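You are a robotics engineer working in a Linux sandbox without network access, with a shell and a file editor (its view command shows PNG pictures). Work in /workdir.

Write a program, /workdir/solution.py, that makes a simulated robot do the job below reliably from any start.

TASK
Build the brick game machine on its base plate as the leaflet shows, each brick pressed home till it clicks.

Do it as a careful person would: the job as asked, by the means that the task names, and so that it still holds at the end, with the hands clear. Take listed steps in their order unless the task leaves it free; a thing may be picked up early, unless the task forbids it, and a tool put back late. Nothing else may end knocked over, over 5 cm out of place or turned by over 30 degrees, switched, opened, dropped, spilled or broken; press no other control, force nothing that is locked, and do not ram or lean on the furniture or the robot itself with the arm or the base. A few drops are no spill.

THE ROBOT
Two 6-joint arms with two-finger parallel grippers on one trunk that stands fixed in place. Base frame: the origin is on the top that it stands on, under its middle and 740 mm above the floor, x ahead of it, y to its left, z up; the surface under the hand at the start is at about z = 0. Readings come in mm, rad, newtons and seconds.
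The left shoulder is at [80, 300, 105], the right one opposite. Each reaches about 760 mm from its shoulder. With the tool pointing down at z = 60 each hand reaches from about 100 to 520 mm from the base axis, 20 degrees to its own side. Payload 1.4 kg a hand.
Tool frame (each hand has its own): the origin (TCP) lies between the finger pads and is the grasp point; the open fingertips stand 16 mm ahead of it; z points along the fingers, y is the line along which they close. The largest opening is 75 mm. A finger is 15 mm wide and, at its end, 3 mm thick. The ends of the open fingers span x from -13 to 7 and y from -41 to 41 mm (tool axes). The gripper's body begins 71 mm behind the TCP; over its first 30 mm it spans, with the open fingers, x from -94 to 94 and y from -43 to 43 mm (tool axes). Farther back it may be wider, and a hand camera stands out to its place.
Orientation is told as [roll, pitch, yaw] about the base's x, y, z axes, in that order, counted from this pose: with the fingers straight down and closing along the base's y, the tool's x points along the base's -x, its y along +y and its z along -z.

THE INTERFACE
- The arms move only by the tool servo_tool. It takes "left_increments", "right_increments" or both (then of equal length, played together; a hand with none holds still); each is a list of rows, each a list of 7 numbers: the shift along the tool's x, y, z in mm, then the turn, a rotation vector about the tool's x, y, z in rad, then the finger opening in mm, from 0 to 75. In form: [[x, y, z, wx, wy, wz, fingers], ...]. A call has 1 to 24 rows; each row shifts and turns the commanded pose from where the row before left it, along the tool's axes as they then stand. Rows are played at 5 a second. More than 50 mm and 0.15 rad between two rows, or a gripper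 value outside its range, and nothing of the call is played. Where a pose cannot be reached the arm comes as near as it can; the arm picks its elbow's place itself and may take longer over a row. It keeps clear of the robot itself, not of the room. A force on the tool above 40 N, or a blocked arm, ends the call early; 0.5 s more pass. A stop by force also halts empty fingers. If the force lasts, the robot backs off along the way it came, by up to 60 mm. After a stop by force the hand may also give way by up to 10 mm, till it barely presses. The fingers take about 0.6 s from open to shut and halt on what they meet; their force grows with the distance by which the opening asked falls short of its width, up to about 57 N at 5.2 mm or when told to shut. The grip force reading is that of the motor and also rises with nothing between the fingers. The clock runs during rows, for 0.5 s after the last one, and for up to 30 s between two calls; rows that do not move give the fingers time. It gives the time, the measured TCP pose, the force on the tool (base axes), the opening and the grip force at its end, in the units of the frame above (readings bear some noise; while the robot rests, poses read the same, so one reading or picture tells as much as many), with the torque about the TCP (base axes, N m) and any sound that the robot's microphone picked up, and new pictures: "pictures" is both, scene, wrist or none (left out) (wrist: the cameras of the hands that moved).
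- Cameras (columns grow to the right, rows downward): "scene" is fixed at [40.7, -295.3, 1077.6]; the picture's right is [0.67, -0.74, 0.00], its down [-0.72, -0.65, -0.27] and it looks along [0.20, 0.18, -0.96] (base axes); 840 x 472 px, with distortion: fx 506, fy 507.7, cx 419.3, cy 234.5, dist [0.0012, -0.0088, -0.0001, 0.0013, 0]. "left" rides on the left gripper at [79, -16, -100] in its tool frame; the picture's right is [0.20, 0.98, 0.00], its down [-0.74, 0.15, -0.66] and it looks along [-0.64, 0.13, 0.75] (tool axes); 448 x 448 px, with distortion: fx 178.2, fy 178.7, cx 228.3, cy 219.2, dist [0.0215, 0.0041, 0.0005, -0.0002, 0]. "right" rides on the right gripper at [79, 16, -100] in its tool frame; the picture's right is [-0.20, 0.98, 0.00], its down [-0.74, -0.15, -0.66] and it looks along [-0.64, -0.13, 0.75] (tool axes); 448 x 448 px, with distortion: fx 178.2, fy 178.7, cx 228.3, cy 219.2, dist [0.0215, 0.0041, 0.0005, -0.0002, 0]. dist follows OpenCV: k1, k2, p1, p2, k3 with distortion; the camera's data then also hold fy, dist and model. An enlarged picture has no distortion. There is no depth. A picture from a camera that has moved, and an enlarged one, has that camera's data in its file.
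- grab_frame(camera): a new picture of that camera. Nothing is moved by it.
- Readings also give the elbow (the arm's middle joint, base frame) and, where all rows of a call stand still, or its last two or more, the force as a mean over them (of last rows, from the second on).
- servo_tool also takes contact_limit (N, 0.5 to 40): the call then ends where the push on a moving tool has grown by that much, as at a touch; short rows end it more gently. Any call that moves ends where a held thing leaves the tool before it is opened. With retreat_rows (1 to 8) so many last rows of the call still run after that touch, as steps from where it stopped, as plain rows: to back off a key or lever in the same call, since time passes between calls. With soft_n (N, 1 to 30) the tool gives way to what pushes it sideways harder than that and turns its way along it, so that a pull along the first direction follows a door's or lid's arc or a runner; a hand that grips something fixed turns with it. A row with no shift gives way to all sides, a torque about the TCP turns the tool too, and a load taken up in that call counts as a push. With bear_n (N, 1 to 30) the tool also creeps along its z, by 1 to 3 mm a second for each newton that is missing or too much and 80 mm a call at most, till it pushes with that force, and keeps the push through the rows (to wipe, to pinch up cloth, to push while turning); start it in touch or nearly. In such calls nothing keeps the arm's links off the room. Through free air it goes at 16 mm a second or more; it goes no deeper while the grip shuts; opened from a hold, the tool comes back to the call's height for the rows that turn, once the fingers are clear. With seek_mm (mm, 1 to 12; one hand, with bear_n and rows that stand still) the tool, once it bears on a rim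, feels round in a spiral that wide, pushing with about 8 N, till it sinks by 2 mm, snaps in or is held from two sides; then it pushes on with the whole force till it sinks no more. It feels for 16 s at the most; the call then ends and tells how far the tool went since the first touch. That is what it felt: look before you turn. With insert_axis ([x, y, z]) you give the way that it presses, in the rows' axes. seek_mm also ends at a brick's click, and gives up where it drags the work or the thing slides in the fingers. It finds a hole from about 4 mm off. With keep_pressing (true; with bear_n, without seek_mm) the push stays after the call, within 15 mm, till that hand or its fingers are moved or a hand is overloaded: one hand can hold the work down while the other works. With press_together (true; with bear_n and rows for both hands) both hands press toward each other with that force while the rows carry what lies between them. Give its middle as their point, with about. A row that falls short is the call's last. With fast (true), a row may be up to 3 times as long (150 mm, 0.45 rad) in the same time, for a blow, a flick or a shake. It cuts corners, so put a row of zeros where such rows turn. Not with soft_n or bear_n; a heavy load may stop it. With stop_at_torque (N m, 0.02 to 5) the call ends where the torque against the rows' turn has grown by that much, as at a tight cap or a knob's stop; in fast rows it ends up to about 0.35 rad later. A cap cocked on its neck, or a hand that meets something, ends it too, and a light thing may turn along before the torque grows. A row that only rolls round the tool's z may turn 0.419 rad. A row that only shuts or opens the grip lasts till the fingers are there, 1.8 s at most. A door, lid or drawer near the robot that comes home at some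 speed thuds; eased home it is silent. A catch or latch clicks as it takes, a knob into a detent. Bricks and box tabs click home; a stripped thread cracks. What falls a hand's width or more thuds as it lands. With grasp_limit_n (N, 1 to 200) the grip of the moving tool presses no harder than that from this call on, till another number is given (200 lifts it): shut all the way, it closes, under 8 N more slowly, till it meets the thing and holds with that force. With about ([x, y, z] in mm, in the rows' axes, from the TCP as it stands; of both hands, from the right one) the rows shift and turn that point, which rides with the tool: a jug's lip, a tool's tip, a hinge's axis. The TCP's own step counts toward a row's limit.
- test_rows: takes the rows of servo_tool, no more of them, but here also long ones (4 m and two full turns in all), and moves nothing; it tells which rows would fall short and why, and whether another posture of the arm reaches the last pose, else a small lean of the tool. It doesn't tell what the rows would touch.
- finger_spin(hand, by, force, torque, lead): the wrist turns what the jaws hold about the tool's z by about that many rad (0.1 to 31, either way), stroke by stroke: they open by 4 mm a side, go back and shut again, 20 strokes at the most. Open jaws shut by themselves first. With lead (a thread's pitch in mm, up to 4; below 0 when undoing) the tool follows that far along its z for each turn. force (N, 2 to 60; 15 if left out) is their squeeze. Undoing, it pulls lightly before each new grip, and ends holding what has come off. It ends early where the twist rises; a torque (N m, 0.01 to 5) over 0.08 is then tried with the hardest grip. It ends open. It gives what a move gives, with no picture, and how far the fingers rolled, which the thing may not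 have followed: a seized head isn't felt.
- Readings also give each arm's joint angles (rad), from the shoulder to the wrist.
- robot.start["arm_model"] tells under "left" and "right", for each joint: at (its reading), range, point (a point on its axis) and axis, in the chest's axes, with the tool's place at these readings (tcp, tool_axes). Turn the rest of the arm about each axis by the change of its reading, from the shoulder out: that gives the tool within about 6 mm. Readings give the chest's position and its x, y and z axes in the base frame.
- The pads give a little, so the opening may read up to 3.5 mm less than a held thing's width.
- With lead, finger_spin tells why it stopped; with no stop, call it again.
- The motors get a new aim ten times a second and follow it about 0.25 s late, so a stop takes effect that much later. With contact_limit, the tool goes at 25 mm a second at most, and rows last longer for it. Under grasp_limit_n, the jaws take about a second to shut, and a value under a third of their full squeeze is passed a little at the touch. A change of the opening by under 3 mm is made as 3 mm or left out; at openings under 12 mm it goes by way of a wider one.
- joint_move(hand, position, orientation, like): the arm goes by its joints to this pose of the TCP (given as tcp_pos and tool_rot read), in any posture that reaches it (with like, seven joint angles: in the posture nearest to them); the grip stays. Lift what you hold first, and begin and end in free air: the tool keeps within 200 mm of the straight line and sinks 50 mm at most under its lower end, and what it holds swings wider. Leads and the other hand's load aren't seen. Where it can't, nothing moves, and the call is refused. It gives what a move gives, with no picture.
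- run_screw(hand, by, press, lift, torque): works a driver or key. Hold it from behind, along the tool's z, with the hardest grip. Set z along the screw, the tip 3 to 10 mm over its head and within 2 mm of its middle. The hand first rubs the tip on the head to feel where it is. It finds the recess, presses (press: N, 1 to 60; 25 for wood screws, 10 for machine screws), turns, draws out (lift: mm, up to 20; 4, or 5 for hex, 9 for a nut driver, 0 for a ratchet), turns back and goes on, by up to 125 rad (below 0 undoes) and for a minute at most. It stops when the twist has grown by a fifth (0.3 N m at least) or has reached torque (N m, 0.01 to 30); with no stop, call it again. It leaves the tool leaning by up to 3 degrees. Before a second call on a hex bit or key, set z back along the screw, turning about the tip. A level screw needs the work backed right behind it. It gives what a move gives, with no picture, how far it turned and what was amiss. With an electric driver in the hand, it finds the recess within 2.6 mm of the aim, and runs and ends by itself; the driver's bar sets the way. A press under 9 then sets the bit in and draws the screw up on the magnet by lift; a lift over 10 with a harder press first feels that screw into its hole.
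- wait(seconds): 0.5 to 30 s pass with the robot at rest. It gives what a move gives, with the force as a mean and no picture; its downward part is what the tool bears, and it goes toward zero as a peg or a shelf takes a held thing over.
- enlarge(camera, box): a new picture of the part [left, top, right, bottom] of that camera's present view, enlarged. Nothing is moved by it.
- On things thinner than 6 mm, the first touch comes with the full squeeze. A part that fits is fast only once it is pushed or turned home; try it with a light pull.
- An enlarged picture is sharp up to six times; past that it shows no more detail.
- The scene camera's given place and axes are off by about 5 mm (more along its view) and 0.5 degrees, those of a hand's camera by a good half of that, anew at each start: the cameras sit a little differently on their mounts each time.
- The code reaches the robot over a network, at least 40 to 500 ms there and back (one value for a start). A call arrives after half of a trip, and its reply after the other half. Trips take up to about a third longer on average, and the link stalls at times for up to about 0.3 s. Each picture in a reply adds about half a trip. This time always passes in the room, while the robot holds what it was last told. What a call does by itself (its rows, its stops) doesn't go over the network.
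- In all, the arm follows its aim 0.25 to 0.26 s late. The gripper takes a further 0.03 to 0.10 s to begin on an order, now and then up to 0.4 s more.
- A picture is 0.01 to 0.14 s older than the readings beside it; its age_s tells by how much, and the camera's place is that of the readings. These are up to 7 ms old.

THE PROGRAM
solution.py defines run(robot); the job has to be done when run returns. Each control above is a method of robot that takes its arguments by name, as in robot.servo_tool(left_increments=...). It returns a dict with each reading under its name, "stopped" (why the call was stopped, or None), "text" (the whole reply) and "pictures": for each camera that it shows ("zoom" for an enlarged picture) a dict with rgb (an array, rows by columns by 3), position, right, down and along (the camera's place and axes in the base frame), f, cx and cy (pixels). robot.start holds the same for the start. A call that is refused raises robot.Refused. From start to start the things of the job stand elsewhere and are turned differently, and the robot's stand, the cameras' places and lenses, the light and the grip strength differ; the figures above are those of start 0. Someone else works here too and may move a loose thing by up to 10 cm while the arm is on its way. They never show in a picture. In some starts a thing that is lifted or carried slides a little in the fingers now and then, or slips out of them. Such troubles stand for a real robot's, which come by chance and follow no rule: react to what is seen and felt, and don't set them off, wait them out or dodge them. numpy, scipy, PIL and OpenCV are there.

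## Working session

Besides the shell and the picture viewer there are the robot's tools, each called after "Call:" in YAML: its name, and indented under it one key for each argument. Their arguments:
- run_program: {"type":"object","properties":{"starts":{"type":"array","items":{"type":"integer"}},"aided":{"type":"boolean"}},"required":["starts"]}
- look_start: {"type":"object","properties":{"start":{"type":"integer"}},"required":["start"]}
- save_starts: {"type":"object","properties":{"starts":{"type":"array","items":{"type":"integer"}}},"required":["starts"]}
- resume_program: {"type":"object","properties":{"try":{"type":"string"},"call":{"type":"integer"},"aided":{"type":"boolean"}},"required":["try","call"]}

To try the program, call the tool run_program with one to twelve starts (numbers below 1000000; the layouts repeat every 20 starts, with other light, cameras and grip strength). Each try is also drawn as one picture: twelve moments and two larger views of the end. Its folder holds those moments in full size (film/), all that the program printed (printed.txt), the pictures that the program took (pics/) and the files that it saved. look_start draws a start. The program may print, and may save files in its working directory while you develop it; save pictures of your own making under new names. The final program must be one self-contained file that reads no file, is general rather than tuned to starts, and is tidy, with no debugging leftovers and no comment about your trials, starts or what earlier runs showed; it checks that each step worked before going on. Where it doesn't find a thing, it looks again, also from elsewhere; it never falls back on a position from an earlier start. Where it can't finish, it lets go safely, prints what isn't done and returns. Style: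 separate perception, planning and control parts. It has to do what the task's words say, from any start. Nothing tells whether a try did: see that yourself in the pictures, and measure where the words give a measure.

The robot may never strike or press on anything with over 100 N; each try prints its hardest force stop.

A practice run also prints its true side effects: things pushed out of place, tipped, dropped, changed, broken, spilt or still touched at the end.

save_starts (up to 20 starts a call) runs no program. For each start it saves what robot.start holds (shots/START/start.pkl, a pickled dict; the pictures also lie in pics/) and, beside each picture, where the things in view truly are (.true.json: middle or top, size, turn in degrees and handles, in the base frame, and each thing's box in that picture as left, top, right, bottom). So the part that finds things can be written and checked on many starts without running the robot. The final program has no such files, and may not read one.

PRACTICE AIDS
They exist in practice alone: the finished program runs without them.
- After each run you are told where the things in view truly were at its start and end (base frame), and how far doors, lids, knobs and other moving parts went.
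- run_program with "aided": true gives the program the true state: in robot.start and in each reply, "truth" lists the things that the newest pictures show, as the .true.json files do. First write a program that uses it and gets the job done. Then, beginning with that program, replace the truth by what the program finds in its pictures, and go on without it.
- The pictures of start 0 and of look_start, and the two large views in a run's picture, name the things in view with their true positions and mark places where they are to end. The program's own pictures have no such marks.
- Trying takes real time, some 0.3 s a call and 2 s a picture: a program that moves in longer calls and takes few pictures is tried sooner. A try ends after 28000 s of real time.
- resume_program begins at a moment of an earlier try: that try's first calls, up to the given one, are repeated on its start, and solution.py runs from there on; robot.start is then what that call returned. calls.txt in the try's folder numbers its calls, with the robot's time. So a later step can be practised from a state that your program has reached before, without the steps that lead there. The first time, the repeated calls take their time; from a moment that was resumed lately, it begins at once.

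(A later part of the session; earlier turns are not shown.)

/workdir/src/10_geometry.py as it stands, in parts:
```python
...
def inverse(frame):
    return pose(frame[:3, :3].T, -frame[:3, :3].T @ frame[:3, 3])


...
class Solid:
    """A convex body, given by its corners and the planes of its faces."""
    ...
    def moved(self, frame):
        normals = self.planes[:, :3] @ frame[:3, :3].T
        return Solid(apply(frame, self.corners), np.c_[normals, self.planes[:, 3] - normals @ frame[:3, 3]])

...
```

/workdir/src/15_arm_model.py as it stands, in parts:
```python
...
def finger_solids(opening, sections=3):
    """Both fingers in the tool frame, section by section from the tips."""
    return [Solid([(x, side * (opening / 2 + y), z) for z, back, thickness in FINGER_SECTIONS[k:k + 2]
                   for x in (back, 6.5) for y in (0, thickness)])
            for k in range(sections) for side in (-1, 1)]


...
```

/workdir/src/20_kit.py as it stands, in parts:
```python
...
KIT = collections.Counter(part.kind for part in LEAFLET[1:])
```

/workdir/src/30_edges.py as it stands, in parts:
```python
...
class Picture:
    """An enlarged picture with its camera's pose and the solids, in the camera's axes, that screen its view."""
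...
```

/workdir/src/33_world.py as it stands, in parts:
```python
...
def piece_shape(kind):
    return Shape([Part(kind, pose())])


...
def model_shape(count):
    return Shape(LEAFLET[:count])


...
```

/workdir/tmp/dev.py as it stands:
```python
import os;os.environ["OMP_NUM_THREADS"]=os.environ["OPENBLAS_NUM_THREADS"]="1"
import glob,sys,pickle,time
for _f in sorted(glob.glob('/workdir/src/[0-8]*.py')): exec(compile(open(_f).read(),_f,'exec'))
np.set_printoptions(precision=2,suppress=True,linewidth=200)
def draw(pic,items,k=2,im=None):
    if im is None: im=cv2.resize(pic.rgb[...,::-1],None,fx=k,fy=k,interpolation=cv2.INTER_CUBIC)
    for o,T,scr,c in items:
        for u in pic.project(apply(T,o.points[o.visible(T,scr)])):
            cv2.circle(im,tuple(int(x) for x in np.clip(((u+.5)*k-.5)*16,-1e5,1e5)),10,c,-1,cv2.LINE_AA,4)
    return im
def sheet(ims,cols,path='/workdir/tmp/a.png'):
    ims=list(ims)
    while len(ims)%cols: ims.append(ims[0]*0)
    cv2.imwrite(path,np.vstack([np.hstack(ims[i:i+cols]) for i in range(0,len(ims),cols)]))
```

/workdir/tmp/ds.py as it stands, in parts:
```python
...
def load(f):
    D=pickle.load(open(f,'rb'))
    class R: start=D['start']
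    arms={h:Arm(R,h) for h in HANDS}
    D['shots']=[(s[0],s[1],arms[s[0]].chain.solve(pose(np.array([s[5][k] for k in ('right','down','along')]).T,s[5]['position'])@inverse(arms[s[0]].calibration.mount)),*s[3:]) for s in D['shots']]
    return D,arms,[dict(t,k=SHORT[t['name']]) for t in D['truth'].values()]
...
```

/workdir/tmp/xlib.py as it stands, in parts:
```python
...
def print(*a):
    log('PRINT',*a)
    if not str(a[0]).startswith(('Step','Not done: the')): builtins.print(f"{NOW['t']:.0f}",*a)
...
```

Call:
run_program:
  starts: [102,108,103,105,109,118]

```text
start 102: the program ran to its end; ended at 525 s after 355 calls; force stops 0; side effects: none; picture: runs/025_start102/film.png
truly, at the start (base frame, mm): grey base plate middle [340.0, -116.0, 14.0], turned -88.0 degrees; purple two-by-four brick middle [438.0, 128.0, 21.0], turned 87.0 degrees; purple two-by-four brick middle [443.0, 301.0, 18.0], turned 143.0 degrees; black two-by-two brick middle [330.0, -11.0, 21.0], turned 81.0 degrees; purple two-by-four brick middle [264.0, 306.0, 12.0], turned -3.0 degrees; purple one-by-two brick middle [303.0, -430.0, 21.0], turned -151.0 degrees; purple one-by-two brick middle [173.0, -194.0, 12.0], turned 88.0 degrees; purple two-by-four brick middle [457.0, -51.0, 21.0], turned -81.0 degrees; purple two-by-four brick middle [334.0, 63.0, 21.0], turned -70.0 degrees; teal two-by-four sloped brick middle [457.0, -388.0, 21.0], turned 108.0 degrees; black two-by-four building plate middle [396.0, -223.0, 14.0], turned -54.0 degrees; red round brick middle [100.0, 133.0, 12.0], turned -161.0 degrees; white one-by-two building plate middle [270.0, -219.0, 14.0], turned 167.0 degrees; teal two-by-four brick middle [340.0, -363.0, 21.0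], turned 89.0 degrees; purple one-by-four brick middle [262.0, 21.0, 21.0], turned -29.0 degrees; yellow two-by-four brick middle [317.0, -500.0, 21.0], turned 134.0 degrees
truly, at the end (base frame, mm): grey base plate middle [158.0, 17.0, 18.0], turned -31.0 degrees; purple two-by-four brick middle [438.0, 128.0, 21.0], turned 87.0 degrees; purple two-by-four brick middle [443.0, 301.0, 18.0], turned 143.0 degrees; black two-by-two brick middle [330.0, -11.0, 21.0], turned 81.0 degrees; purple two-by-four brick middle [264.0, 306.0, 12.0], turned -3.0 degrees; purple one-by-two brick middle [303.0, -430.0, 21.0], turned -151.0 degrees; purple one-by-two brick middle [173.0, -194.0, 12.0], turned 88.0 degrees; purple two-by-four brick middle [457.0, -51.0, 21.0], turned -81.0 degrees; purple two-by-four brick middle [150.0, 2.0, 30.0], turned -31.0 degrees; purple one-by-four brick middle [177.0, -380.0, 12.0], turned -40.0 degrees; teal two-by-four sloped brick middle [457.0, -388.0, 21.0], turned 108.0 degrees; black two-by-four building plate middle [396.0, -223.0, 14.0], turned -54.0 degrees; red round brick middle [100.0, 133.0, 12.0], turned -161.0 degrees; white one-by-two building plate middle [270.0, -219.0, 14.0], turned 167.0 degrees; teal two-by-four brick middle [340.0, -363.0, 21.0], turned 89.0 degrees; purple one-by-four brick middle [166.0, 68.0, 12.0], turned -20.0 degrees
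480 Setback: the purple 2x4 brick does not go onto its studs
525 LIMIT
built 1 t 525 cpu 105

start 108: the program ran to its end; ended at 522 s after 398 calls; force stops 0; side effects: cabinet is still touched; picture: runs/025_start108/film.png
truly, at the start (base frame, mm): grey base plate middle [319.0, -134.0, 14.0], turned -124.0 degrees; purple two-by-four brick middle [472.0, 128.0, 21.0], turned 3.0 degrees; purple two-by-four brick middle [321.0, 280.0, 21.0], turned 137.0 degrees; black two-by-two brick middle [324.0, 108.0, 21.0], turned 136.0 degrees; purple two-by-four brick middle [388.0, 52.0, 21.0], turned -176.0 degrees; purple one-by-two brick middle [250.0, -280.0, 21.0], turned -78.0 degrees; purple two-by-four brick middle [443.0, -38.0, 21.0], turned -151.0 degrees; purple two-by-four brick middle [213.0, 286.0, 16.0], turned 83.0 degrees; purple one-by-four brick middle [203.0, -482.0, 17.0], turned 129.0 degrees; teal two-by-four sloped brick middle [314.0, -345.0, 21.0], turned 173.0 degrees; black two-by-four building plate middle [380.0, -431.0, 14.0], turned 173.0 degrees; red round brick middle [211.0, -101.0, 12.0], turned -55.0 degrees; white one-by-two building plate middle [187.0, -256.0, 5.0], turned -3.0 degrees; teal two-by-four brick middle [321.0, -266.0, 21.0], turned 93.0 degrees; purple one-by-four brick middle [216.0, 213.0, 19.0], turned 41.0 degrees; yellow two-by-four brick middle [471.0, -402.0, 21.0], turned -114.0 degrees
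truly, at the end (base frame, mm): grey base plate middle [323.0, -132.0, 15.0], turned -124.0 degrees; purple two-by-four brick middle [472.0, 128.0, 21.0], turned 3.0 degrees; purple two-by-four brick middle [321.0, 280.0, 21.0], turned 137.0 degrees; black two-by-two brick middle [324.0, 108.0, 21.0], turned 136.0 degrees; purple two-by-four brick middle [336.0, -140.0, 29.0], turned 56.0 degrees; purple one-by-two brick middle [250.0, -280.0, 21.0], turned -78.0 degrees; purple two-by-four brick middle [310.0, -123.0, 27.0], turned -124.0 degrees; purple two-by-four brick middle [213.0, 286.0, 16.0], turned 83.0 degrees; purple one-by-four brick middle [204.0, -482.0, 17.0], turned 129.0 degrees; teal two-by-four sloped brick middle [314.0, -345.0, 21.0], turned 173.0 degrees; black two-by-four building plate middle [380.0, -431.0, 14.0], turned 173.0 degrees; red round brick middle [211.0, -101.0, 12.0], turned -55.0 degrees; teal two-by-four brick middle [322.0, -266.0, 21.0], turned 93.0 degrees; purple one-by-four brick middle [217.0, 213.0, 19.0], turned 41.0 degrees; yellow two-by-four brick middle [471.0, -402.0, 21.0], turned -114.0 degrees; purple two-by-four building plate middle [424.0, 297.0, 12.0], turned -109.0 degrees
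521 LIMIT
built 2 t 521 cpu 116

start 103: the program ran to its end; ended at 522 s after 413 calls; force stops 0; side effects: cabinet is still touched; picture: runs/025_start103/film.png
truly, at the start (base frame, mm): grey base plate middle [350.0, -5.0, 14.0], turned -88.0 degrees; purple two-by-four brick middle [339.0, 236.0, 21.0], turned 172.0 degrees; black two-by-two brick middle [289.0, 382.0, 21.0], turned 41.0 degrees; purple two-by-four brick middle [408.0, 120.0, 21.0], turned -87.0 degrees; purple one-by-two brick middle [263.0, -259.0, 21.0], turned -163.0 degrees; purple one-by-two brick middle [191.0, 2.0, 12.0], turned -19.0 degrees; purple two-by-four brick middle [462.0, 34.0, 21.0], turned -89.0 degrees; purple two-by-four brick middle [536.0, 321.0, 21.0], turned -127.0 degrees; purple one-by-four brick middle [252.0, -371.0, 21.0], turned -110.0 degrees; teal two-by-four sloped brick middle [478.0, -283.0, 21.0], turned 144.0 degrees; black two-by-four building plate middle [399.0, -180.0, 14.0], turned 173.0 degrees; red round brick middle [268.0, 81.0, 21.0], turned 113.0 degrees; white one-by-two building plate middle [228.0, 269.0, 11.0], turned 159.0 degrees; teal two-by-four brick middle [396.0, -124.0, 21.0], turned 173.0 degrees; purple one-by-four brick middle [188.0, 148.0, 12.0], turned -109.0 degrees; yellow two-by-four brick middle [391.0, -352.0, 21.0], turned -13.0 degrees
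truly, at the end (base frame, mm): grey base plate middle [348.0, -5.0, 14.0], turned -89.0 degrees; purple two-by-four brick middle [332.0, -5.0, 28.0], turned 91.0 degrees; purple two-by-four brick middle [226.0, 384.0, 17.0], turned 90.0 degrees; black two-by-two brick middle [289.0, 382.0, 21.0], turned 41.0 degrees; purple two-by-four brick middle [408.0, 120.0, 21.0], turned -87.0 degrees; purple one-by-two brick middle [191.0, 3.0, 12.0], turned -19.0 degrees; purple two-by-four brick middle [463.0, 34.0, 21.0], turned -89.0 degrees; purple two-by-four brick middle [536.0, 321.0, 21.0], turned -127.0 degrees; purple one-by-four brick middle [252.0, -371.0, 21.0], turned -110.0 degrees; teal two-by-four sloped brick middle [478.0, -283.0, 21.0], turned 144.0 degrees; black two-by-four building plate middle [399.0, -180.0, 14.0], turned 173.0 degrees; red round brick middle [268.0, 81.0, 21.0], turned 113.0 degrees; white one-by-two building plate middle [228.0, 269.0, 11.0], turned 159.0 degrees; teal two-by-four brick middle [396.0, -124.0, 21.0], turned 173.0 degrees; purple one-by-four brick middle [188.0, 148.0, 12.0], turned -109.0 degrees; yellow two-by-four brick middle [392.0, -352.0, 21.0], turned -13.0 degrees
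223 Setback: the purple 2x4 brick does not lie as it was seen before
464 Setback: the purple 2x4 brick does not go onto its studs
522 LIMIT
built 1 t 522 cpu 121

start 105: the program ran to its end; ended at 524 s after 415 calls; force stops 0; side effects: none; picture: runs/025_start105/film.png
truly, at the start (base frame, mm): grey base plate middle [318.0, 129.0, 14.0], turned -75.0 degrees; purple two-by-four brick middle [338.0, 477.0, 21.0], turned -67.0 degrees; purple two-by-four brick middle [346.0, 247.0, 21.0], turned -149.0 degrees; black two-by-two brick middle [490.0, 382.0, 16.0], turned 90.0 degrees; purple two-by-four brick middle [335.0, 378.0, 21.0], turned 37.0 degrees; purple one-by-two brick middle [90.0, -126.0, 12.0], turned -175.0 degrees; purple one-by-two brick middle [98.0, -48.0, 12.0], turned -1.0 degrees; purple two-by-four brick middle [454.0, 214.0, 21.0], turned -125.0 degrees; purple one-by-four brick middle [241.0, -182.0, 21.0], turned -68.0 degrees; teal two-by-four sloped brick middle [343.0, -267.0, 21.0], turned -124.0 degrees; black two-by-four building plate middle [336.0, -65.0, 14.0], turned -88.0 degrees; red round brick middle [140.0, 156.0, 12.0], turned -12.0 degrees; teal two-by-four brick middle [312.0, -177.0, 21.0], turned -119.0 degrees; purple one-by-four brick middle [187.0, 130.0, 21.0], turned -105.0 degrees; yellow two-by-four brick middle [401.0, -161.0, 21.0], turned 159.0 degrees; purple two-by-four building plate middle [268.0, 401.0, 14.0], turned 89.0 degrees
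truly, at the end (base frame, mm): grey base plate middle [245.0, -35.0, 14.0], turned -90.0 degrees; purple two-by-four brick middle [338.0, 477.0, 21.0], turned -67.0 degrees; purple two-by-four brick middle [229.0, -35.0, 28.0], turned 90.0 degrees; black two-by-two brick middle [490.0, 382.0, 16.0], turned 90.0 degrees; purple two-by-four brick middle [335.0, 378.0, 21.0], turned 37.0 degrees; purple one-by-two brick middle [90.0, -126.0, 12.0], turned -175.0 degrees; purple one-by-two brick middle [98.0, -48.0, 12.0], turned -1.0 degrees; purple two-by-four brick middle [454.0, 214.0, 21.0], turned -125.0 degrees; purple two-by-four brick middle [239.0, 484.0, 21.0], turned 179.0 degrees; purple one-by-four brick middle [241.0, -182.0, 21.0], turned -68.0 degrees; teal two-by-four sloped brick middle [343.0, -267.0, 21.0], turned -124.0 degrees; black two-by-four building plate middle [336.0, -65.0, 14.0], turned -88.0 degrees; red round brick middle [140.0, 156.0, 12.0], turned -12.0 degrees; white one-by-two building plate middle [166.0, 299.0, 11.0], turned 58.0 degrees; teal two-by-four brick middle [312.0, -177.0, 21.0], turned -119.0 degrees; purple one-by-four brick middle [187.0, 130.0, 21.0], turned -105.0 degrees
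425 Setback: the purple 2x4 brick does not go onto its studs
472 Setback: the model is not where it was
524 LIMIT
built 1 t 524 cpu 104

start 109: the program ran to its end; ended at 522 s after 382 calls; force stops 0; side effects: cabinet is still touched; picture: runs/025_start109/film.png
truly, at the start (base frame, mm): grey base plate middle [362.0, -28.0, 14.0], turned 39.0 degrees; purple two-by-four brick middle [371.0, 323.0, 21.0], turned 16.0 degrees; purple two-by-four brick middle [473.0, 171.0, 21.0], turned 75.0 degrees; black two-by-two brick middle [367.0, 101.0, 21.0], turned -92.0 degrees; purple two-by-four brick middle [523.0, 305.0, 21.0], turned 62.0 degrees; purple one-by-two brick middle [191.0, -85.0, 12.0], turned -126.0 degrees; purple two-by-four brick middle [513.0, -108.0, 21.0], turned -97.0 degrees; purple two-by-four brick middle [326.0, 210.0, 21.0], turned 168.0 degrees; teal two-by-four sloped brick middle [410.0, -349.0, 21.0], turned -46.0 degrees; black two-by-four building plate middle [406.0, -166.0, 14.0], turned 74.0 degrees; red round brick middle [135.0, 144.0, 12.0], turned -172.0 degrees; white one-by-two building plate middle [138.0, -135.0, 5.0], turned -75.0 degrees; teal two-by-four brick middle [318.0, -173.0, 21.0], turned 155.0 degrees; purple one-by-four brick middle [179.0, 106.0, 12.0], turned -170.0 degrees; yellow two-by-four brick middle [340.0, -440.0, 21.0], turned -104.0 degrees; purple two-by-four building plate middle [259.0, 343.0, 12.0], turned 32.0 degrees
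truly, at the end (base frame, mm): grey base plate middle [362.0, -28.0, 14.0], turned 39.0 degrees; purple two-by-four brick middle [352.0, -16.0, 34.0], turned -141.0 degrees; purple two-by-four brick middle [473.0, 171.0, 21.0], turned 75.0 degrees; black two-by-two brick middle [367.0, 101.0, 21.0], turned -92.0 degrees; purple two-by-four brick middle [523.0, 305.0, 21.0], turned 62.0 degrees; purple one-by-two brick middle [243.0, -346.0, 21.0], turned -141.0 degrees; purple one-by-two brick middle [191.0, -85.0, 12.0], turned -126.0 degrees; purple two-by-four brick middle [513.0, -108.0, 21.0], turned -97.0 degrees; purple two-by-four brick middle [326.0, 210.0, 21.0], turned 168.0 degrees; purple one-by-four brick middle [207.0, -430.0, 17.0], turned 130.0 degrees; teal two-by-four sloped brick middle [410.0, -349.0, 21.0], turned -46.0 degrees; black two-by-four building plate middle [406.0, -166.0, 14.0], turned 74.0 degrees; red round brick middle [135.0, 144.0, 12.0], turned -172.0 degrees; white one-by-two building plate middle [138.0, -135.0, 5.0], turned -75.0 degrees; teal two-by-four brick middle [318.0, -173.0, 21.0], turned 155.0 degrees; purple one-by-four brick middle [179.0, 106.0, 12.0], turned -170.0 degrees
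522 LIMIT
built 1 t 522 cpu 96

start 118: the program ran to its end; ended at 521 s after 451 calls; force stops 0; side effects: cabinet is still touched; picture: runs/025_start118/film.png
truly, at the start (base frame, mm): grey base plate middle [272.0, -10.0, 14.0], turned 105.0 degrees; purple two-by-four brick middle [268.0, 194.0, 21.0], turned 41.0 degrees; purple two-by-four brick middle [423.0, 291.0, 21.0], turned -172.0 degrees; black two-by-two brick middle [348.0, 171.0, 21.0], turned 120.0 degrees; purple two-by-four brick middle [341.0, 287.0, 21.0], turned 113.0 degrees; purple one-by-two brick middle [250.0, -364.0, 21.0], turned -106.0 degrees; purple one-by-two brick middle [61.0, -126.0, 12.0], turned -17.0 degrees; purple two-by-four brick middle [431.0, 169.0, 21.0], turned -170.0 degrees; purple two-by-four brick middle [313.0, 376.0, 20.0], turned -69.0 degrees; purple one-by-four brick middle [184.0, -303.0, 21.0], turned 110.0 degrees; teal two-by-four sloped brick middle [312.0, -354.0, 21.0], turned 139.0 degrees; black two-by-four building plate middle [435.0, -291.0, 14.0], turned -22.0 degrees; red round brick middle [164.0, 219.0, 12.0], turned 19.0 degrees; white one-by-two building plate middle [130.0, 153.0, 5.0], turned -73.0 degrees; teal two-by-four brick middle [277.0, -189.0, 21.0], turned -50.0 degrees; purple one-by-four brick middle [189.0, 137.0, 21.0], turned 83.0 degrees
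truly, at the end (base frame, mm): grey base plate middle [269.0, -13.0, 14.0], turned 104.0 degrees; purple two-by-four brick middle [253.0, -17.0, 27.0], turned -76.0 degrees; purple two-by-four brick middle [115.0, 43.0, 12.0], turned -90.0 degrees; black two-by-two brick middle [348.0, 171.0, 21.0], turned 120.0 degrees; purple two-by-four brick middle [284.0, -10.0, 28.0], turned 104.0 degrees; purple one-by-two brick middle [250.0, -364.0, 21.0], turned -106.0 degrees; purple one-by-two brick middle [61.0, -126.0, 12.0], turned -17.0 degrees; purple two-by-four brick middle [431.0, 169.0, 21.0], turned -170.0 degrees; purple two-by-four brick middle [313.0, 376.0, 20.0], turned -69.0 degrees; purple one-by-four brick middle [184.0, -303.0, 21.0], turned 110.0 degrees; teal two-by-four sloped brick middle [312.0, -354.0, 21.0], turned 139.0 degrees; black two-by-four building plate middle [435.0, -291.0, 14.0], turned -22.0 degrees; white one-by-two building plate middle [130.0, 153.0, 5.0], turned -73.0 degrees; teal two-by-four brick middle [277.0, -190.0, 21.0], turned -50.0 degrees; purple one-by-four brick middle [189.0, 137.0, 21.0], turned 83.0 degrees; yellow two-by-four brick middle [356.0, -200.0, 21.0], turned -38.0 degrees
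332 Setback: the purple 2x4 brick could not be brought over its studs
521 LIMIT
built 2 t 521 cpu 104
```

```bash
cd /workdir && cat runs/025_start102/dev.txt | sed -n '1,3p;22,62p' | cut -c1-170; for s in 108 109 118; do echo $s; sed -n '22,48p' runs/025_start$s/dev.txt | cut -c1-160; done
```

```text
[4 c3 v0] mount 0.57
[8 c6 v1] mount 0.54
[178 c89 v38] board [ 226.5 -514.5] offsets [array([-30.17,  -3.72,   6.94,  -2.88, -40.  ,  56.11]), array([  5.62,  -7.81,  -6.54, -32.42, -14.47, -17.67])]
[178 c89 v38] PICK #1 purple 2x4 brick [336.  64.  20.] y111 t1 s0.98 right cost 1.8 facing 0 pitch -0.30 studs False None
[217 c92 v39]   found ['purple 2x4 brick [337.  67.  20.] y111 t1 s0.94']
[234 c107 v42]   grasp err [-0.86 -1.35 -1.01  0.39  0.2   0.3 ] pulses 8 s0.71
[238 c111 v43]   held 30.4 0.70 [-0.54  0.53 -1.18  0.2  -0.12  0.11]
[241 c113 v44]      appro miss [-1.36 -0.11 26.09 -0.11  0.3   0.44] 0.67 0.86 F [4.6 2.1 1. ] W [ 328.5 -113.    15.1] [-0.3 -0.5]
[244 c116 v45]      hover miss [-1.2  -0.57  5.06  0.39  0.4   0.01] 0.62 0.81 F [0.2 0.1 1.8] W [ 328.  -112.2   15.7] [-0.6 -0.7]
[246 c118 v46]      hover miss [-0.03 -1.09  8.   -0.09 -0.13  0.27] 0.64 0.80 F [0.9 1.3 0.4] W [ 328.4 -112.8   15.2] [-0.4 -0.6]
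[248 c120 v47]      hover miss [ 0.14 -0.14  5.33  0.46  0.02  0.26] 0.63 0.81 F [ 1.2 -0.3 -0.2] W [ 328.2 -112.4   15.7] [-0.5 -0.5]
[250 c122 v48]      run miss [-0.08  0.12  3.66  0.78  0.21  0.15] 0.63 0.81 F [-0.9 -1.4  2.5] W [ 328.4 -113.    15.5] [-0.4 -0.6]
[256 c127 v49]      push miss [ 0.54  0.06  0.13  1.07 -0.15  0.12] 0.61 0.80 F [-2.7 -1.7 22.3] W [ 327.6 -114.4   11.9] [ 0.1 -1.1]
[258 c129 v50]      push miss [ 0.46  0.08  0.01  1.04 -0.41  0.08] 0.61 0.79 F [-5.9 -3.6 28.7] W [ 326.5 -115.5    9.9] [ 0.4 -1.4]
[260 c130 v50] HEARD click
[260 c131 v51]      push miss [ 0.52  0.07 -0.07  0.94 -0.42  0.09] 0.61 0.79 F [-6.2 -2.2 33.8] W [ 325.7 -116.2    9.1] [ 0.6 -1.6]
[263 c135 v53]      obser miss [ 0.53  0.12  0.03  1.06 -0.63  0.19] 0.62 0.79 F [ 0.   0.8 -0.4] W [ 328.8 -112.6   16.8] [-0.6 -0.3]
[263 c135 v53]      hover miss [ 0.53  0.12  0.03  1.06 -0.63  0.19] 0.62 0.79 F [ 0.   0.8 -0.4] W [ 328.8 -112.6   16.8] [-0.6 -0.3]
[266 c137 v54]      run miss [ 0.49  0.03 -0.08  0.89 -0.4   0.04] 0.61 0.79 F [-2.1 -0.2  1. ] W [ 328.4 -112.9   15.3] [-0.4 -0.6]
[272 c142 v55]      push miss [ 0.51  0.04 -0.08  0.87 -0.41  0.07] 0.62 0.79 F [-2.6  0.  22.6] W [ 327.5 -114.    11.9] [ 0.2 -1.1]
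[274 c144 v56]      push miss [ 0.51  0.02 -0.09  0.83 -0.39  0.02] 0.60 0.78 F [-5.8 -3.2 28. ] W [ 326.8 -115.1   10.4] [ 0.4 -1.4]
[276 c146 v57]      push miss [ 0.5   0.06 -0.07  0.89 -0.41  0.07] 0.61 0.79 F [-6.5 -2.3 32.7] W [ 325.8 -116.1    9. ] [ 0.6 -1.6]
[278 c148 v58]      push miss [ 0.52  0.05 -0.07  0.83 -0.43  0.07] 0.61 0.80 F [-5.8 -3.4 35.4] W [ 325.9 -116.1    8.9] [ 0.6 -1.5]
[281 c152 v60]      obser miss [ 0.51  0.03 -0.11  0.87 -0.39  0.07] 0.63 0.84 F [0.6 1.  0.3] W [ 329.5 -112.4   19.1] [-0.8  0. ]
[281 c152 v60]      hover miss [ 0.51  0.03 -0.11  0.87 -0.39  0.07] 0.63 0.84 F [0.6 1.  0.3] W [ 329.5 -112.4   19.1] [-0.8  0. ]
[284 c154 v61]      run miss [ 0.54  0.03 -0.14  0.84 -0.39  0.04] 0.62 0.82 F [-1.4 -0.4  0.7] W [ 329.6 -112.6   17.8] [-0.6 -0.2]
[290 c159 v62]      push miss [ 0.47  0.05 -0.05  0.86 -0.38  0.09] 0.61 0.80 F [-2.7 -1.3 22.2] W [ 327.9 -114.2   11.7] [ 0.2 -1.1]
[292 c161 v63]      push miss [ 0.44  0.04 -0.06  0.84 -0.37  0.06] 0.61 0.79 F [-5.4 -3.9 28.7] W [ 327.3 -115.    10.3] [ 0.4 -1.3]
[294 c163 v64]      push miss [ 0.54  0.02 -0.11  0.76 -0.44  0.04] 0.62 0.79 F [-5.4 -2.7 33.7] W [ 325.9 -115.8    9.1] [ 0.6 -1.6]
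[297 c167 v66]      obser miss [ 0.54  0.09 -0.01  0.99 -0.62  0.17] 0.62 0.78 F [ 1.8 -0.2  0.2] W [ 328.9 -111.9   17. ] [-0.6 -0.3]
[297 c167 v66]      hover miss [ 0.54  0.09 -0.01  0.99 -0.62  0.17] 0.62 0.78 F [ 1.8 -0.2  0.2] W [ 328.9 -111.9   17. ] [-0.6 -0.3]
[300 c169 v67]      run miss [ 0.43  0.04 -0.03  0.81 -0.38  0.1 ] 0.61 0.79 F [-2.3  0.3  1.4] W [ 328.8 -112.6   15.4] [-0.4 -0.6]
[306 c174 v68]      push miss [ 0.44  0.06 -0.05  0.82 -0.39  0.1 ] 0.62 0.79 F [-2.1 -2.3 22.6] W [ 328.2 -113.6   12.7] [ 0. -1.]
[308 c176 v69]      push miss [ 0.45  0.04 -0.04  0.85 -0.41  0.11] 0.61 0.80 F [-6.  -3.3 26.6] W [ 328.  -114.3   10.8] [ 0.3 -1.2]
[310 c178 v70]      push miss [ 0.52  0.02 -0.13  0.77 -0.39  0.04] 0.61 0.79 F [-6.1 -3.4 33.1] W [ 326.4 -115.7    9.1] [ 0.6 -1.6]
[312 c180 v71]      push miss [ 0.52  0.03 -0.13  0.78 -0.37  0.04] 0.61 0.79 F [-7.4 -4.4 34.1] W [ 326.5 -115.7    9.1] [ 0.6 -1.5]
[315 c184 v73]      obser miss [ 0.53  0.08 -0.01  1.01 -0.62  0.16] 0.62 0.81 F [ 1.2  0.3 -0.5] W [ 329.3 -111.6   17.6] [-0.6 -0.2]
[315 c184 v73]      hover miss [ 0.53  0.08 -0.01  1.01 -0.62  0.16] 0.62 0.81 F [ 1.2  0.3 -0.5] W [ 329.3 -111.6   17.6] [-0.6 -0.2]
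[318 c186 v74]      run miss [ 0.44  0.05 -0.06  0.83 -0.36  0.07] 0.60 0.79 F [-2.3 -1.1  0.7] W [ 328.8 -112.4   15.4] [-0.4 -0.6]
[324 c191 v75]      push miss [ 0.53  0.05 -0.11  0.8  -0.45  0.1 ] 0.61 0.79 F [-3.1 -2.  21.3] W [ 328.5 -113.7   12.1] [ 0.2 -1. ]
[326 c193 v76]      push miss [ 0.5   0.02 -0.11  0.74 -0.38  0.03] 0.61 0.80 F [-4.3 -3.9 27.6] W [ 326.8 -114.4   10.1] [ 0.5 -1.4]
[328 c195 v77]      push miss [ 0.46  0.04 -0.1   0.8  -0.33  0.04] 0.61 0.79 F [-5.6 -3.6 33.6] W [ 325.7 -115.2    8.9] [ 0.6 -1.6]
[331 c199 v79]      obser miss [ 0.52  0.01 -0.15  0.84 -0.35  0.07] 0.63 0.83 F [ 1.6 -0.1  0.1] W [ 329.6 -110.5   20.8] [-0.9  0.3]
[331 c199 v79]      hover miss [ 0.52  0.01 -0.15  0.84 -0.35  0.07] 0.63 0.83 F [ 1.6 -0.1  0.1] W [ 329.6 -110.5   20.8] [-0.9  0.3]
108
[168 c87 v38] PICK #1 purple 2x4 brick [442. -44.  19.] y28 t0 s0.96 right cost 1.6 facing 0 pitch -0.15 studs False None
[202 c89 v39]   found ['purple 2x4 brick [444. -45.  19.] y28 t0 s0.95']
[209 c95 v40]   grasp err [ 0.46 -0.72  1.36 -0.2   0.58 -0.08] pulses 1 s0.77
[213 c99 v41]   held 30.6 0.73 [ 0.39  0.41  1.51 -0.07 -0.57 -0.3 ]
[216 c101 v42]      appro miss [-3.25 -1.62 28.31 -0.46  0.67 -0.2 ] 0.65 0.89 F [5.4 2.5 1.4] W [ 303.1 -128.6   16.1] [ 0.2 -0.5]
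[219 c104 v43]      hover miss [-2.49  0.62  7.7   0.19  0.39 -0.07] 0.70 0.84 F [0.  0.3 2.8] W [ 303.  -129.2   15.8] [ 0.2 -0.6]
[220 c106 v44]      hover miss [ 0.09 -0.07  3.62  0.09  0.34  0.  ] 0.67 0.85 F [1.1 1.8 0.3] W [ 304.1 -129.6   16. ] [ 0.2 -0.4]
[222 c108 v45]      hover miss [-0.13 -0.13  7.64 -0.1  -0.44  0.06] 0.67 0.85 F [-0.7  0.2 -0.2] W [ 305.4 -128.9   15.6] [ 0.2 -0.4]
[224 c110 v46]      hover miss [-0.18 -0.13  7.06 -0.16 -0.38 -0.04] 0.67 0.85 F [-2.3 -1.6 -0.5] W [ 305.3 -128.4   16.1] [ 0.1 -0.4]
[226 c112 v47]      hover miss [-0.98  0.13  4.47  0.11  0.19  0.  ] 0.66 0.84 F [-0.6  0.1 -1.4] W [ 304.8 -128.4   16.1] [ 0.2 -0.4]
[227 c114 v48]      hover miss [ 0.58 -0.2   6.11 -0.12 -0.37 -0.19] 0.66 0.84 F [ 1.1  0.3 -0.5] W [ 304.6 -128.7   15.5] [ 0.3 -0.4]
[229 c116 v49]      run miss [ 0.16 -0.08  3.36  0.11  0.06  0.03] 0.68 0.84 F [-3.6 -4.1  1.5] W [ 304.7 -128.8   15.4] [ 0.2 -0.4]
[235 c121 v50]      push miss [0.16 0.01 0.22 0.25 0.36 0.08] 0.67 0.83 F [-3.6 -2.6 20.6] W [ 303.7 -129.    13.8] [ 0.5 -0.6]
[237 c123 v51]      push miss [ 0.16 -0.    0.22  0.36  0.38  0.02] 0.66 0.83 F [-2.5 -1.8 25.7] W [ 301.8 -129.9    9.8] [ 1.2 -0.8]
[238 c125 v52]      push miss [0.17 0.   0.21 0.28 0.31 0.08] 0.67 0.84 F [-5.5 -3.6 32.7] W [ 301.  -131.     8.6] [ 1.5 -0.9]
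[240 c127 v53]      push miss [ 0.17 -0.04  0.16  0.2   0.3   0.01] 0.67 0.84 F [-5.4 -2.6 33.4] W [ 301.3 -130.9    8.7] [ 1.4 -0.9]
[243 c131 v55]      obser miss [0.09 0.01 0.29 0.28 0.3  0.02] 0.66 0.83 F [-0.2 -1.7  0.2] W [ 305.9 -127.9   20.3] [-0.7 -0.1]
[243 c131 v55]      hover miss [0.09 0.01 0.29 0.28 0.3  0.02] 0.66 0.83 F [-0.2 -1.7  0.2] W [ 305.9 -127.9   20.3] [-0.7 -0.1]
[246 c133 v56]      run miss [0.13 0.   0.22 0.37 0.28 0.05] 0.68 0.81 F [-2.7 -1.3  0.2] W [ 305.8 -127.5   20.3] [-0.7 -0.2]
[252 c138 v57]      push miss [0.16 0.01 0.19 0.3  0.25 0.05] 0.67 0.83 F [-2.5 -1.7 21.3] W [ 303.4 -128.8   13.7] [ 0.5 -0.5]
[254 c140 v58]      push miss [ 0.17 -0.02  0.13  0.34  0.29  0.05] 0.69 0.84 F [-4.8 -2.7 26.2] W [ 302.6 -129.5   10.7] [ 1.1 -0.7]
[255 c142 v59]      push miss [ 0.2  -0.01  0.13  0.31  0.21  0.03] 0.68 0.84 F [-4.5 -3.1 31.7] W [ 301.4 -130.8    8.8] [ 1.4 -0.9]
[257 c144 v60]      push miss [ 0.16 -0.04  0.17  0.25  0.14  0.01] 0.69 0.83 F [-5.9 -3.7 34.2] W [ 301.4 -130.7    8.7] [ 1.4 -0.9]
[260 c148 v62]      obser miss [ 0.14 -0.02  0.14  0.29  0.19  0.01] 0.69 0.88 F [-0.3  0.5 -1.7] W [ 305.  -128.6   15.7] [ 0.2 -0.4]
[260 c148 v62]      hover miss [ 0.14 -0.02  0.14  0.29  0.19  0.01] 0.69 0.88 F [-0.3  0.5 -1.7] W [ 305.  -128.6   15.7] [ 0.2 -0.4]
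[263 c150 v63]      run miss [ 0.12 -0.04  0.2   0.26  0.16  0.04] 0.67 0.83 F [-3.  -3.5 -0.1] W [ 304.8 -128.6   15.6] [ 0.2 -0.4]
[268 c155 v64]      push miss [ 0.14 -0.02  0.17  0.28  0.17  0.02] 0.68 0.83 F [-5.5 -2.6 20.8] W [ 303.8 -129.6   12.5] [ 0.7 -0.7]
109
[279 c173 v39] PICK #1 purple 2x4 brick [370. 323.  20.] y16 t1 s0.98 left cost 1.8 facing 0 pitch -0.15 studs False None
[312 c175 v40]   found ['purple 2x4 brick [369. 322.  20.] y16 t1 s1.00']
[319 c180 v41]   grasp err [ 0.87  0.14 -1.05 -0.19  0.44 -0.03] pulses 0 s0.83
[324 c184 v42]   held 30.6 0.80 [ 1.21 -0.44 -0.85 -0.28 -0.48 -0.16]
[336 c191 v43]      appro miss [-1.81 -0.03 23.47  0.03  1.46  0.87] 0.65 0.80 F [-5.1  5.8 -2.2] W [350.2 -15.7  16.3] [ 0.8 -0.2]
[344 c199 v44]      hover miss [ 1.64  0.24  9.7   0.29  0.36 -0.11] 0.63 0.76 F [-1.1 -0.4  3.5] W [349.1 -15.9  16.2] [ 1.  -0.3]
[350 c206 v45]      hover miss [ 0.94  1.98  4.67  0.16  0.56 -0.12] 0.61 0.74 F [-0.7  0.8  0.2] W [348.3 -16.2  16.7] [ 1.  -0.4]
[357 c213 v46]      hover miss [ 0.67  1.92  4.76  0.19  0.64 -0.09] 0.56 0.75 F [ 1.  -2.   1.3] W [349.5 -16.9  16.1] [ 1.  -0.1]
[364 c220 v47]      hover miss [0.58 1.16 4.67 0.15 0.68 0.28] 0.62 0.76 F [-0.7  1.1 -1.1] W [348.5 -17.7  16.4] [ 1.  -0.1]
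[370 c227 v48]      hover miss [0.07 1.06 5.16 0.1  0.82 0.32] 0.60 0.75 F [-2.3  2.8 -1.4] W [348.7 -17.2  16.3] [ 1.  -0.3]
[377 c234 v49]      hover miss [ 0.11 -0.38  5.15 -0.21  0.82  0.26] 0.60 0.76 F [ 1.3 -1.1  1. ] W [348.9 -17.3  16.2] [ 1.  -0.2]
[384 c241 v50]      hover miss [ 0.17  0.    5.49  0.01  0.84 -0.06] 0.59 0.76 F [ 2.5 -2.2  0.2] W [348.8 -17.3  16.4] [ 1.  -0.2]
[391 c248 v51]      hover miss [ 0.07  0.25  5.61 -0.09  0.86 -0.44] 0.58 0.75 F [-0.9  1.5 -0.2] W [348.7 -17.3  16.1] [ 1.  -0.3]
[398 c255 v52]      hover miss [ 0.1   0.19  6.31  0.1   0.86 -0.13] 0.60 0.75 F [ 1.  -2.3  0.9] W [349.  -17.2  16. ] [ 1.  -0.2]
[404 c262 v53]      hover miss [ 0.24  0.44  6.18  0.26  0.77 -0.32] 0.60 0.75 F [ 2.4 -2.   1.3] W [349.  -17.2  16.4] [ 1.  -0.2]
[412 c269 v54]      run miss [ 0.14 -0.86  5.18 -0.04  0.86 -0.36] 0.61 0.75 F [-0.4  0.1  1.9] W [349.2 -17.4  16.5] [ 1.  -0.1]
[418 c276 v55]      hover miss [ 0.13 -1.48  4.73 -0.12  0.87 -0.37] 0.59 0.74 F [ 3.2 -3.4  1.1] W [349.4 -16.6  16.4] [ 1.  -0.2]
[425 c283 v56]      hover miss [ 0.18  1.82  8.19  0.97  0.78 -0.35] 0.60 0.77 F [ 1.7 -1.3  1.3] W [347.1 -17.3  16. ] [ 1.  -0.4]
[432 c290 v57]      hover miss [0.15 1.28 8.17 0.86 0.83 0.24] 0.63 0.77 F [ 1.6 -1.   0.7] W [347.9 -18.3  16.9] [ 1.  -0.1]
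[439 c297 v58]      hover miss [ 0.04 -0.41  6.83  0.52  0.86  0.2 ] 0.59 0.76 F [0.2 1.2 0.7] W [348.1 -18.3  16.9] [ 1.  -0.1]
[446 c304 v59]      hover miss [ 0.1  -0.03  6.77  0.66  0.86  0.02] 0.60 0.75 F [ 1.6 -1.5  0.6] W [347.6 -17.3  16.8] [ 1.  -0.3]
[452 c311 v60]      hover miss [ 0.11  0.15  6.77  0.67  0.83 -0.3 ] 0.60 0.76 F [0.3 0.  0.4] W [347.6 -17.2  16.8] [ 1.  -0.3]
[459 c318 v61]      hover miss [ 0.08  0.18  6.8   0.67  0.84 -0.34] 0.59 0.76 F [-0.5 -0.5  1. ] W [347.8 -17.   16.9] [ 1.  -0.3]
[466 c325 v62]      hover miss [ 0.14  0.26  6.76  0.69  0.83 -0.38] 0.60 0.75 F [-0.8  0.6 -1.3] W [348.1 -16.4  16.9] [ 1.  -0.3]
[473 c332 v63]      hover miss [ 0.14  0.22  6.74  0.8   0.83 -0.32] 0.58 0.76 F [-0.2 -0.8  0.4] W [348.4 -16.6  16.9] [ 1.  -0.3]
[479 c339 v64]      hover miss [ 0.09  0.21  6.82  0.7   0.84 -0.39] 0.57 0.76 F [-0.7  0.1 -0.3] W [348.2 -16.4  16.9] [ 1.  -0.3]
[486 c346 v65]      hover miss [ 0.1   0.23  6.81  0.69  0.82 -0.39] 0.59 0.75 F [-2.7  2.8 -1. ] W [348.2 -16.3  16.6] [ 1.  -0.3]
118
[170 c93 v40] PICK #1 purple 2x4 brick [266. 196.  20.] y41 t1 s0.96 left cost 1.5 facing 0 pitch -0.15 studs False None
[204 c95 v41]   found ['purple 2x4 brick [264. 195.  20.] y40 t0 s0.99']
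[213 c106 v44]   grasp err [-0.56 -0.28  1.12 -0.24  0.03 -0.31] pulses 4 s0.85
[217 c110 v45]   held 30.8 0.82 [-0.63 -0.19  1.04 -0.19 -0.12 -0.24]
[222 c112 v46]      appro miss [-2.19  0.63 28.72  0.91  0.58  0.17] 0.63 0.87 F [-5.   7.5 -2.6] W [253.2 -13.8  16.1] [ 0.1 -0.6]
[224 c115 v47]      hover miss [-0.58 -1.93  7.76  0.12 -0.03 -0.14] 0.64 0.84 F [-1.1 -1.1  3.1] W [253.2 -13.2  16. ] [ 0.  -0.7]
[226 c117 v48]      hover miss [ 2.55 -0.24  7.64  0.49 -0.78 -0.08] 0.65 0.84 F [0.2 0.2 0.8] W [252.8 -13.8  16.3] [ 0.1 -0.7]
[227 c119 v49]      hover miss [ 1.57  0.17  7.55  0.7  -0.51 -0.02] 0.63 0.85 F [-0.3 -0.2  0. ] W [253.2 -14.9  16.2] [ 0.4 -0.6]
[228 c121 v50]      hover miss [ 0.95 -0.04  7.48  0.59 -0.35 -0.03] 0.63 0.84 F [ 0.2 -1.5  1. ] W [253.4 -14.8  16.3] [ 0.4 -0.7]
[230 c123 v51]      hover miss [ 0.59 -0.14  6.13  0.55 -0.15 -0.05] 0.65 0.84 F [ 0.1 -1.3  0.1] W [253.2 -15.2  16.5] [ 0.4 -0.7]
[231 c125 v52]      run miss [ 0.01 -0.04  3.65  0.34  0.21 -0.04] 0.63 0.84 F [-2.   3.6  1.4] W [252.9 -15.   16. ] [ 0.3 -0.7]
[236 c130 v53]      push miss [ 0.12 -0.03  0.29  0.33  0.15 -0.05] 0.62 0.84 F [-0.1  3.4 21.6] W [251.8 -14.9  14. ] [ 0.1 -0.8]
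[238 c132 v54]      push miss [ 0.13 -0.02  0.25  0.24  0.14 -0.03] 0.65 0.84 F [-2.8  4.2 26.5] W [250.6 -13.8   9.4] [-0.7 -1. ]
[239 c134 v55]      push miss [ 0.2   0.    0.21  0.23  0.04 -0.02] 0.62 0.83 F [-1.   4.8 32.6] W [248.9 -12.4   7.5] [-1.1 -1.1]
[241 c136 v56]      push miss [ 0.17  0.    0.18  0.32  0.09 -0.  ] 0.64 0.84 F [-3.4  6.6 34.1] W [248.9 -12.4   7.4] [-1.1 -1.2]
[244 c140 v58]      obser miss [ 0.2   0.04  0.15  0.24 -0.01 -0.02] 0.67 0.87 F [ 0.2 -1.2 -2.1] W [252.8 -15.5  17. ] [ 0.5 -0.6]
[244 c140 v58]      hover miss [ 0.2   0.04  0.15  0.24 -0.01 -0.02] 0.67 0.87 F [ 0.2 -1.2 -2.1] W [252.8 -15.5  17. ] [ 0.5 -0.6]
[246 c142 v59]      run miss [ 0.13 -0.    0.22  0.25  0.08 -0.01] 0.65 0.82 F [-2.3  2.6  0.6] W [252.5 -15.8  17.1] [ 0.5 -0.6]
[251 c147 v60]      push miss [ 0.14  0.01  0.19  0.3   0.09 -0.01] 0.63 0.84 F [-2.2  3.8 22.3] W [251.8 -14.6  13.7] [ 0.  -0.8]
[253 c149 v61]      push miss [ 0.12  0.    0.22  0.25  0.05 -0.04] 0.64 0.84 F [-1.5  2.6 25. ] W [250.3 -12.3   8.8] [-0.9 -1. ]
[254 c151 v62]      push miss [ 0.15  0.01  0.15  0.26  0.01 -0.  ] 0.63 0.84 F [-2.7  5.4 31.9] W [249.3 -12.4   7.6] [-1.1 -1.1]
[256 c153 v63]      push miss [ 0.15 -0.    0.14  0.23  0.02  0.01] 0.64 0.83 F [-1.6  1.7 34.7] W [249.8 -12.1   7.5] [-1.  -1.1]
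[259 c157 v65]      obser miss [ 0.22  0.03  0.08  0.18 -0.12  0.03] 0.64 0.84 F [ 2.8 -2.9  0.5] W [252.5 -16.   17.7] [ 0.6 -0.6]
[259 c157 v65]      hover miss [ 0.22  0.03  0.08  0.18 -0.12  0.03] 0.64 0.84 F [ 2.8 -2.9  0.5] W [252.5 -16.   17.7] [ 0.6 -0.6]
[260 c159 v66]      run miss [ 0.16  0.    0.11  0.27 -0.03  0.  ] 0.63 0.80 F [-0.6  1.7  0.2] W [252.9 -15.6  17.5] [ 0.5 -0.6]
[262 c160 v66] HEARD click
[262 c161 v67]      push miss [ 0.16 -0.01  0.11  0.21 -0.05  0.  ] 0.65 0.84 F [-1.8  2.7  5.4] W [252.7 -15.3  15.7] [ 0.3 -0.7]
```

```bash
cd /workdir && cat > tmp/pul.py <<'EOF'
exec(open('/workdir/tmp/dev.py').read())
P=[]
for f in sorted(glob.glob(f'/workdir/runs/{sys.argv[1]}*/rec.pkl')):
    R=pickle.load(open(f,'rb'));P+=[(f[-11:-8],)+p for p in R['pulses']]
for j in range(6):
  for w in(-1,1):
    D=np.array([(abs(p[3][0][j]),abs(p[3][1][j]),w*p[4][j]) for p in P if np.sign(p[3][1][j])==w and abs(p[3][1][j])>1e-6])*1e3
    o=f'J{j+1}{w:+d} n{len(D)} A→moved: '
    for lo in range(8,90,4):
        m=(D[:,0]>=lo)&(D[:,0]<lo+4)
        if m.sum(): o+=f'{lo+2}:{np.median(D[m,2]):.1f}±{D[m,2].std():.1f} '
    print(o)
    o='      want→moved '
    for lo,hi in((0,1.5),(1.5,3),(3,6),(6,10),(10,20),(20,90)):
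        m=(D[:,1]>=lo)&(D[:,1]<hi)
        if m.sum(): o+=f'{np.mean(D[m,1]):.1f}:{np.mean(D[m,2]):.1f}±{(D[m,2]-D[m,1]).std():.1f}({m.sum()}) '
    print(o)
print('unasked',[np.std([p[4][j] for p in P if abs(p[3][1][j])<1e-6]).round(4) for j in range(6)])
EOF
python3 tmp/pul.py 025
cat > tmp/show.py <<'EOF'
exec(open('/workdir/tmp/dev.py').read())
KN={k.name:k for k in KIT}
def rec(r): return pickle.load(open(glob.glob(f'/workdir/runs/*{r}/rec.pkl')[-1] if '_' in r else sorted(glob.glob(f'/workdir/runs/*_start{r}/rec.pkl'))[-1],'rb'))
def picture(v):
    d=dict(v['data']);d['rgb']=cv2.imdecode(d['rgb'],1)
    return Picture(d,v['camera'],[s.moved(inverse(v['mount'])) for s in finger_solids(v['opening'])])
def shape_of(f): return piece_shape(KN[f[1]]) if f[1] in KN else model_shape(f[2])
if __name__=='__main__':
    ims=[];k=1.5 if len(sys.argv)<4 else 1
    for a in sys.argv[1:]:
        r,i=a.split(':');R=rec(r);raw=i.endswith('r');i=int(i.rstrip('r'));p=picture(R['views'][i]);I=inverse(p.frame)
        F={f[1]:f for f in R['fits'] if f[0]==i and not raw}
        ims.append(draw(p,[(shape_of(f).outline,I@f[5],p.screens+[Solid(x).moved(I) for x in f[7]],(0,255,0) if f[1] in KN else (0,0,255)) for f in F.values()],k))
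    sheet(ims,min(3,len(ims)))
EOF
python3 tmp/show.py 102:50 109:52
```

```text
J1-1 n16 A→moved: 14:1.3±0.7 18:4.3±2.2 22:3.7±1.7 26:2.3±2.9 30:5.1±0.0 
      want→moved 1.4:1.8±0.0(1) 2.3:2.2±1.4(6) 4.4:4.3±2.3(6) 6.6:4.7±2.3(3) 
J1+1 n17 A→moved: 18:2.9±0.5 22:4.4±1.5 26:3.3±1.9 30:5.2±2.0 34:11.6±1.6 38:15.6±0.0 42:20.6±0.0 
      want→moved 2.9:3.2±0.0(1) 4.4:3.1±1.4(7) 7.5:5.7±2.9(6) 13.6:15.4±2.1(3) 
J2-1 n43 A→moved: 46:5.6±5.3 50:2.0±2.7 54:0.8±1.8 58:4.3±4.9 62:6.8±8.2 66:1.6±5.4 70:10.4±5.7 
      want→moved 2.4:3.7±4.7(6) 4.4:3.4±3.9(21) 7.3:4.2±4.1(12) 12.7:14.3±6.5(4) 
J2+1 n26 A→moved: 30:0.4±0.0 34:2.6±5.1 38:7.7±5.0 42:10.1±4.7 46:14.4±0.0 50:14.3±5.4 62:33.8±0.0 
      want→moved 2.6:4.5±4.0(2) 4.6:5.5±4.8(14) 8.2:14.0±4.5(9) 25.5:33.8±0.0(1) 
J3-1 n1 A→moved: 54:14.6±0.0 
      want→moved 12.6:14.6±0.0(1) 
J3+1 n1 A→moved: 38:4.5±0.0 
      want→moved 5.0:4.5±0.0(1) 
J4-1 n33 A→moved: 26:1.3±0.0 30:1.8±2.1 34:1.2±5.6 38:3.8±3.7 42:7.1±4.7 46:11.6±2.0 50:10.6±6.0 54:16.3±2.8 
      want→moved 1.8:0.7±0.6(6) 4.5:4.1±4.5(15) 7.8:10.2±3.1(8) 13.5:14.4±2.6(4) 
J4+1 n13 A→moved: 30:1.9±5.1 34:2.8±4.6 38:3.0±3.1 42:5.8±0.0 46:8.1±0.0 
      want→moved 2.3:1.1±4.1(4) 3.8:4.6±2.6(4) 6.5:4.3±3.6(5) 
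J5-1 n15 A→moved: 26:2.1±0.0 30:1.8±0.5 34:3.7±2.2 38:4.3±2.4 42:8.8±2.6 46:7.3±0.0 
      want→moved 1.4:2.1±0.0(1) 2.4:1.9±0.6(3) 4.2:3.4±2.5(6) 8.0:7.0±1.9(5) 
J5+1 n26 A→moved: 30:1.9±0.5 34:1.6±1.4 38:3.7±2.2 42:6.0±0.8 46:6.5±1.6 54:12.4±0.0 
      want→moved 2.4:1.7±1.0(10) 3.8:2.0±1.6(9) 7.4:6.9±1.3(5) 10.5:8.7±3.3(2) 
J6-1 n40 A→moved: 18:0.1±0.5 22:1.0±1.1 26:3.7±0.2 30:4.3±1.8 34:5.8±2.7 38:7.2±1.7 42:6.8±0.0 
      want→moved 0.3:0.4±0.6(21) 2.3:3.9±1.8(9) 4.3:5.9±2.2(6) 7.5:6.7±1.3(4) 
J6+1 n27 A→moved: 18:0.1±0.6 22:1.2±0.3 26:4.9±0.2 30:3.5±2.9 34:7.5±2.0 38:8.2±1.1 46:15.1±1.5 50:19.7±0.0 
      want→moved 0.5:0.5±0.8(9) 2.3:3.4±1.8(5) 4.0:4.7±1.7(5) 7.0:8.5±1.5(4) 14.3:15.6±2.2(4) 
unasked [np.float64(0.0011), np.float64(0.0005), np.float64(0.0011), np.float64(0.0011), np.float64(0.0007), np.float64(0.0008)]
```

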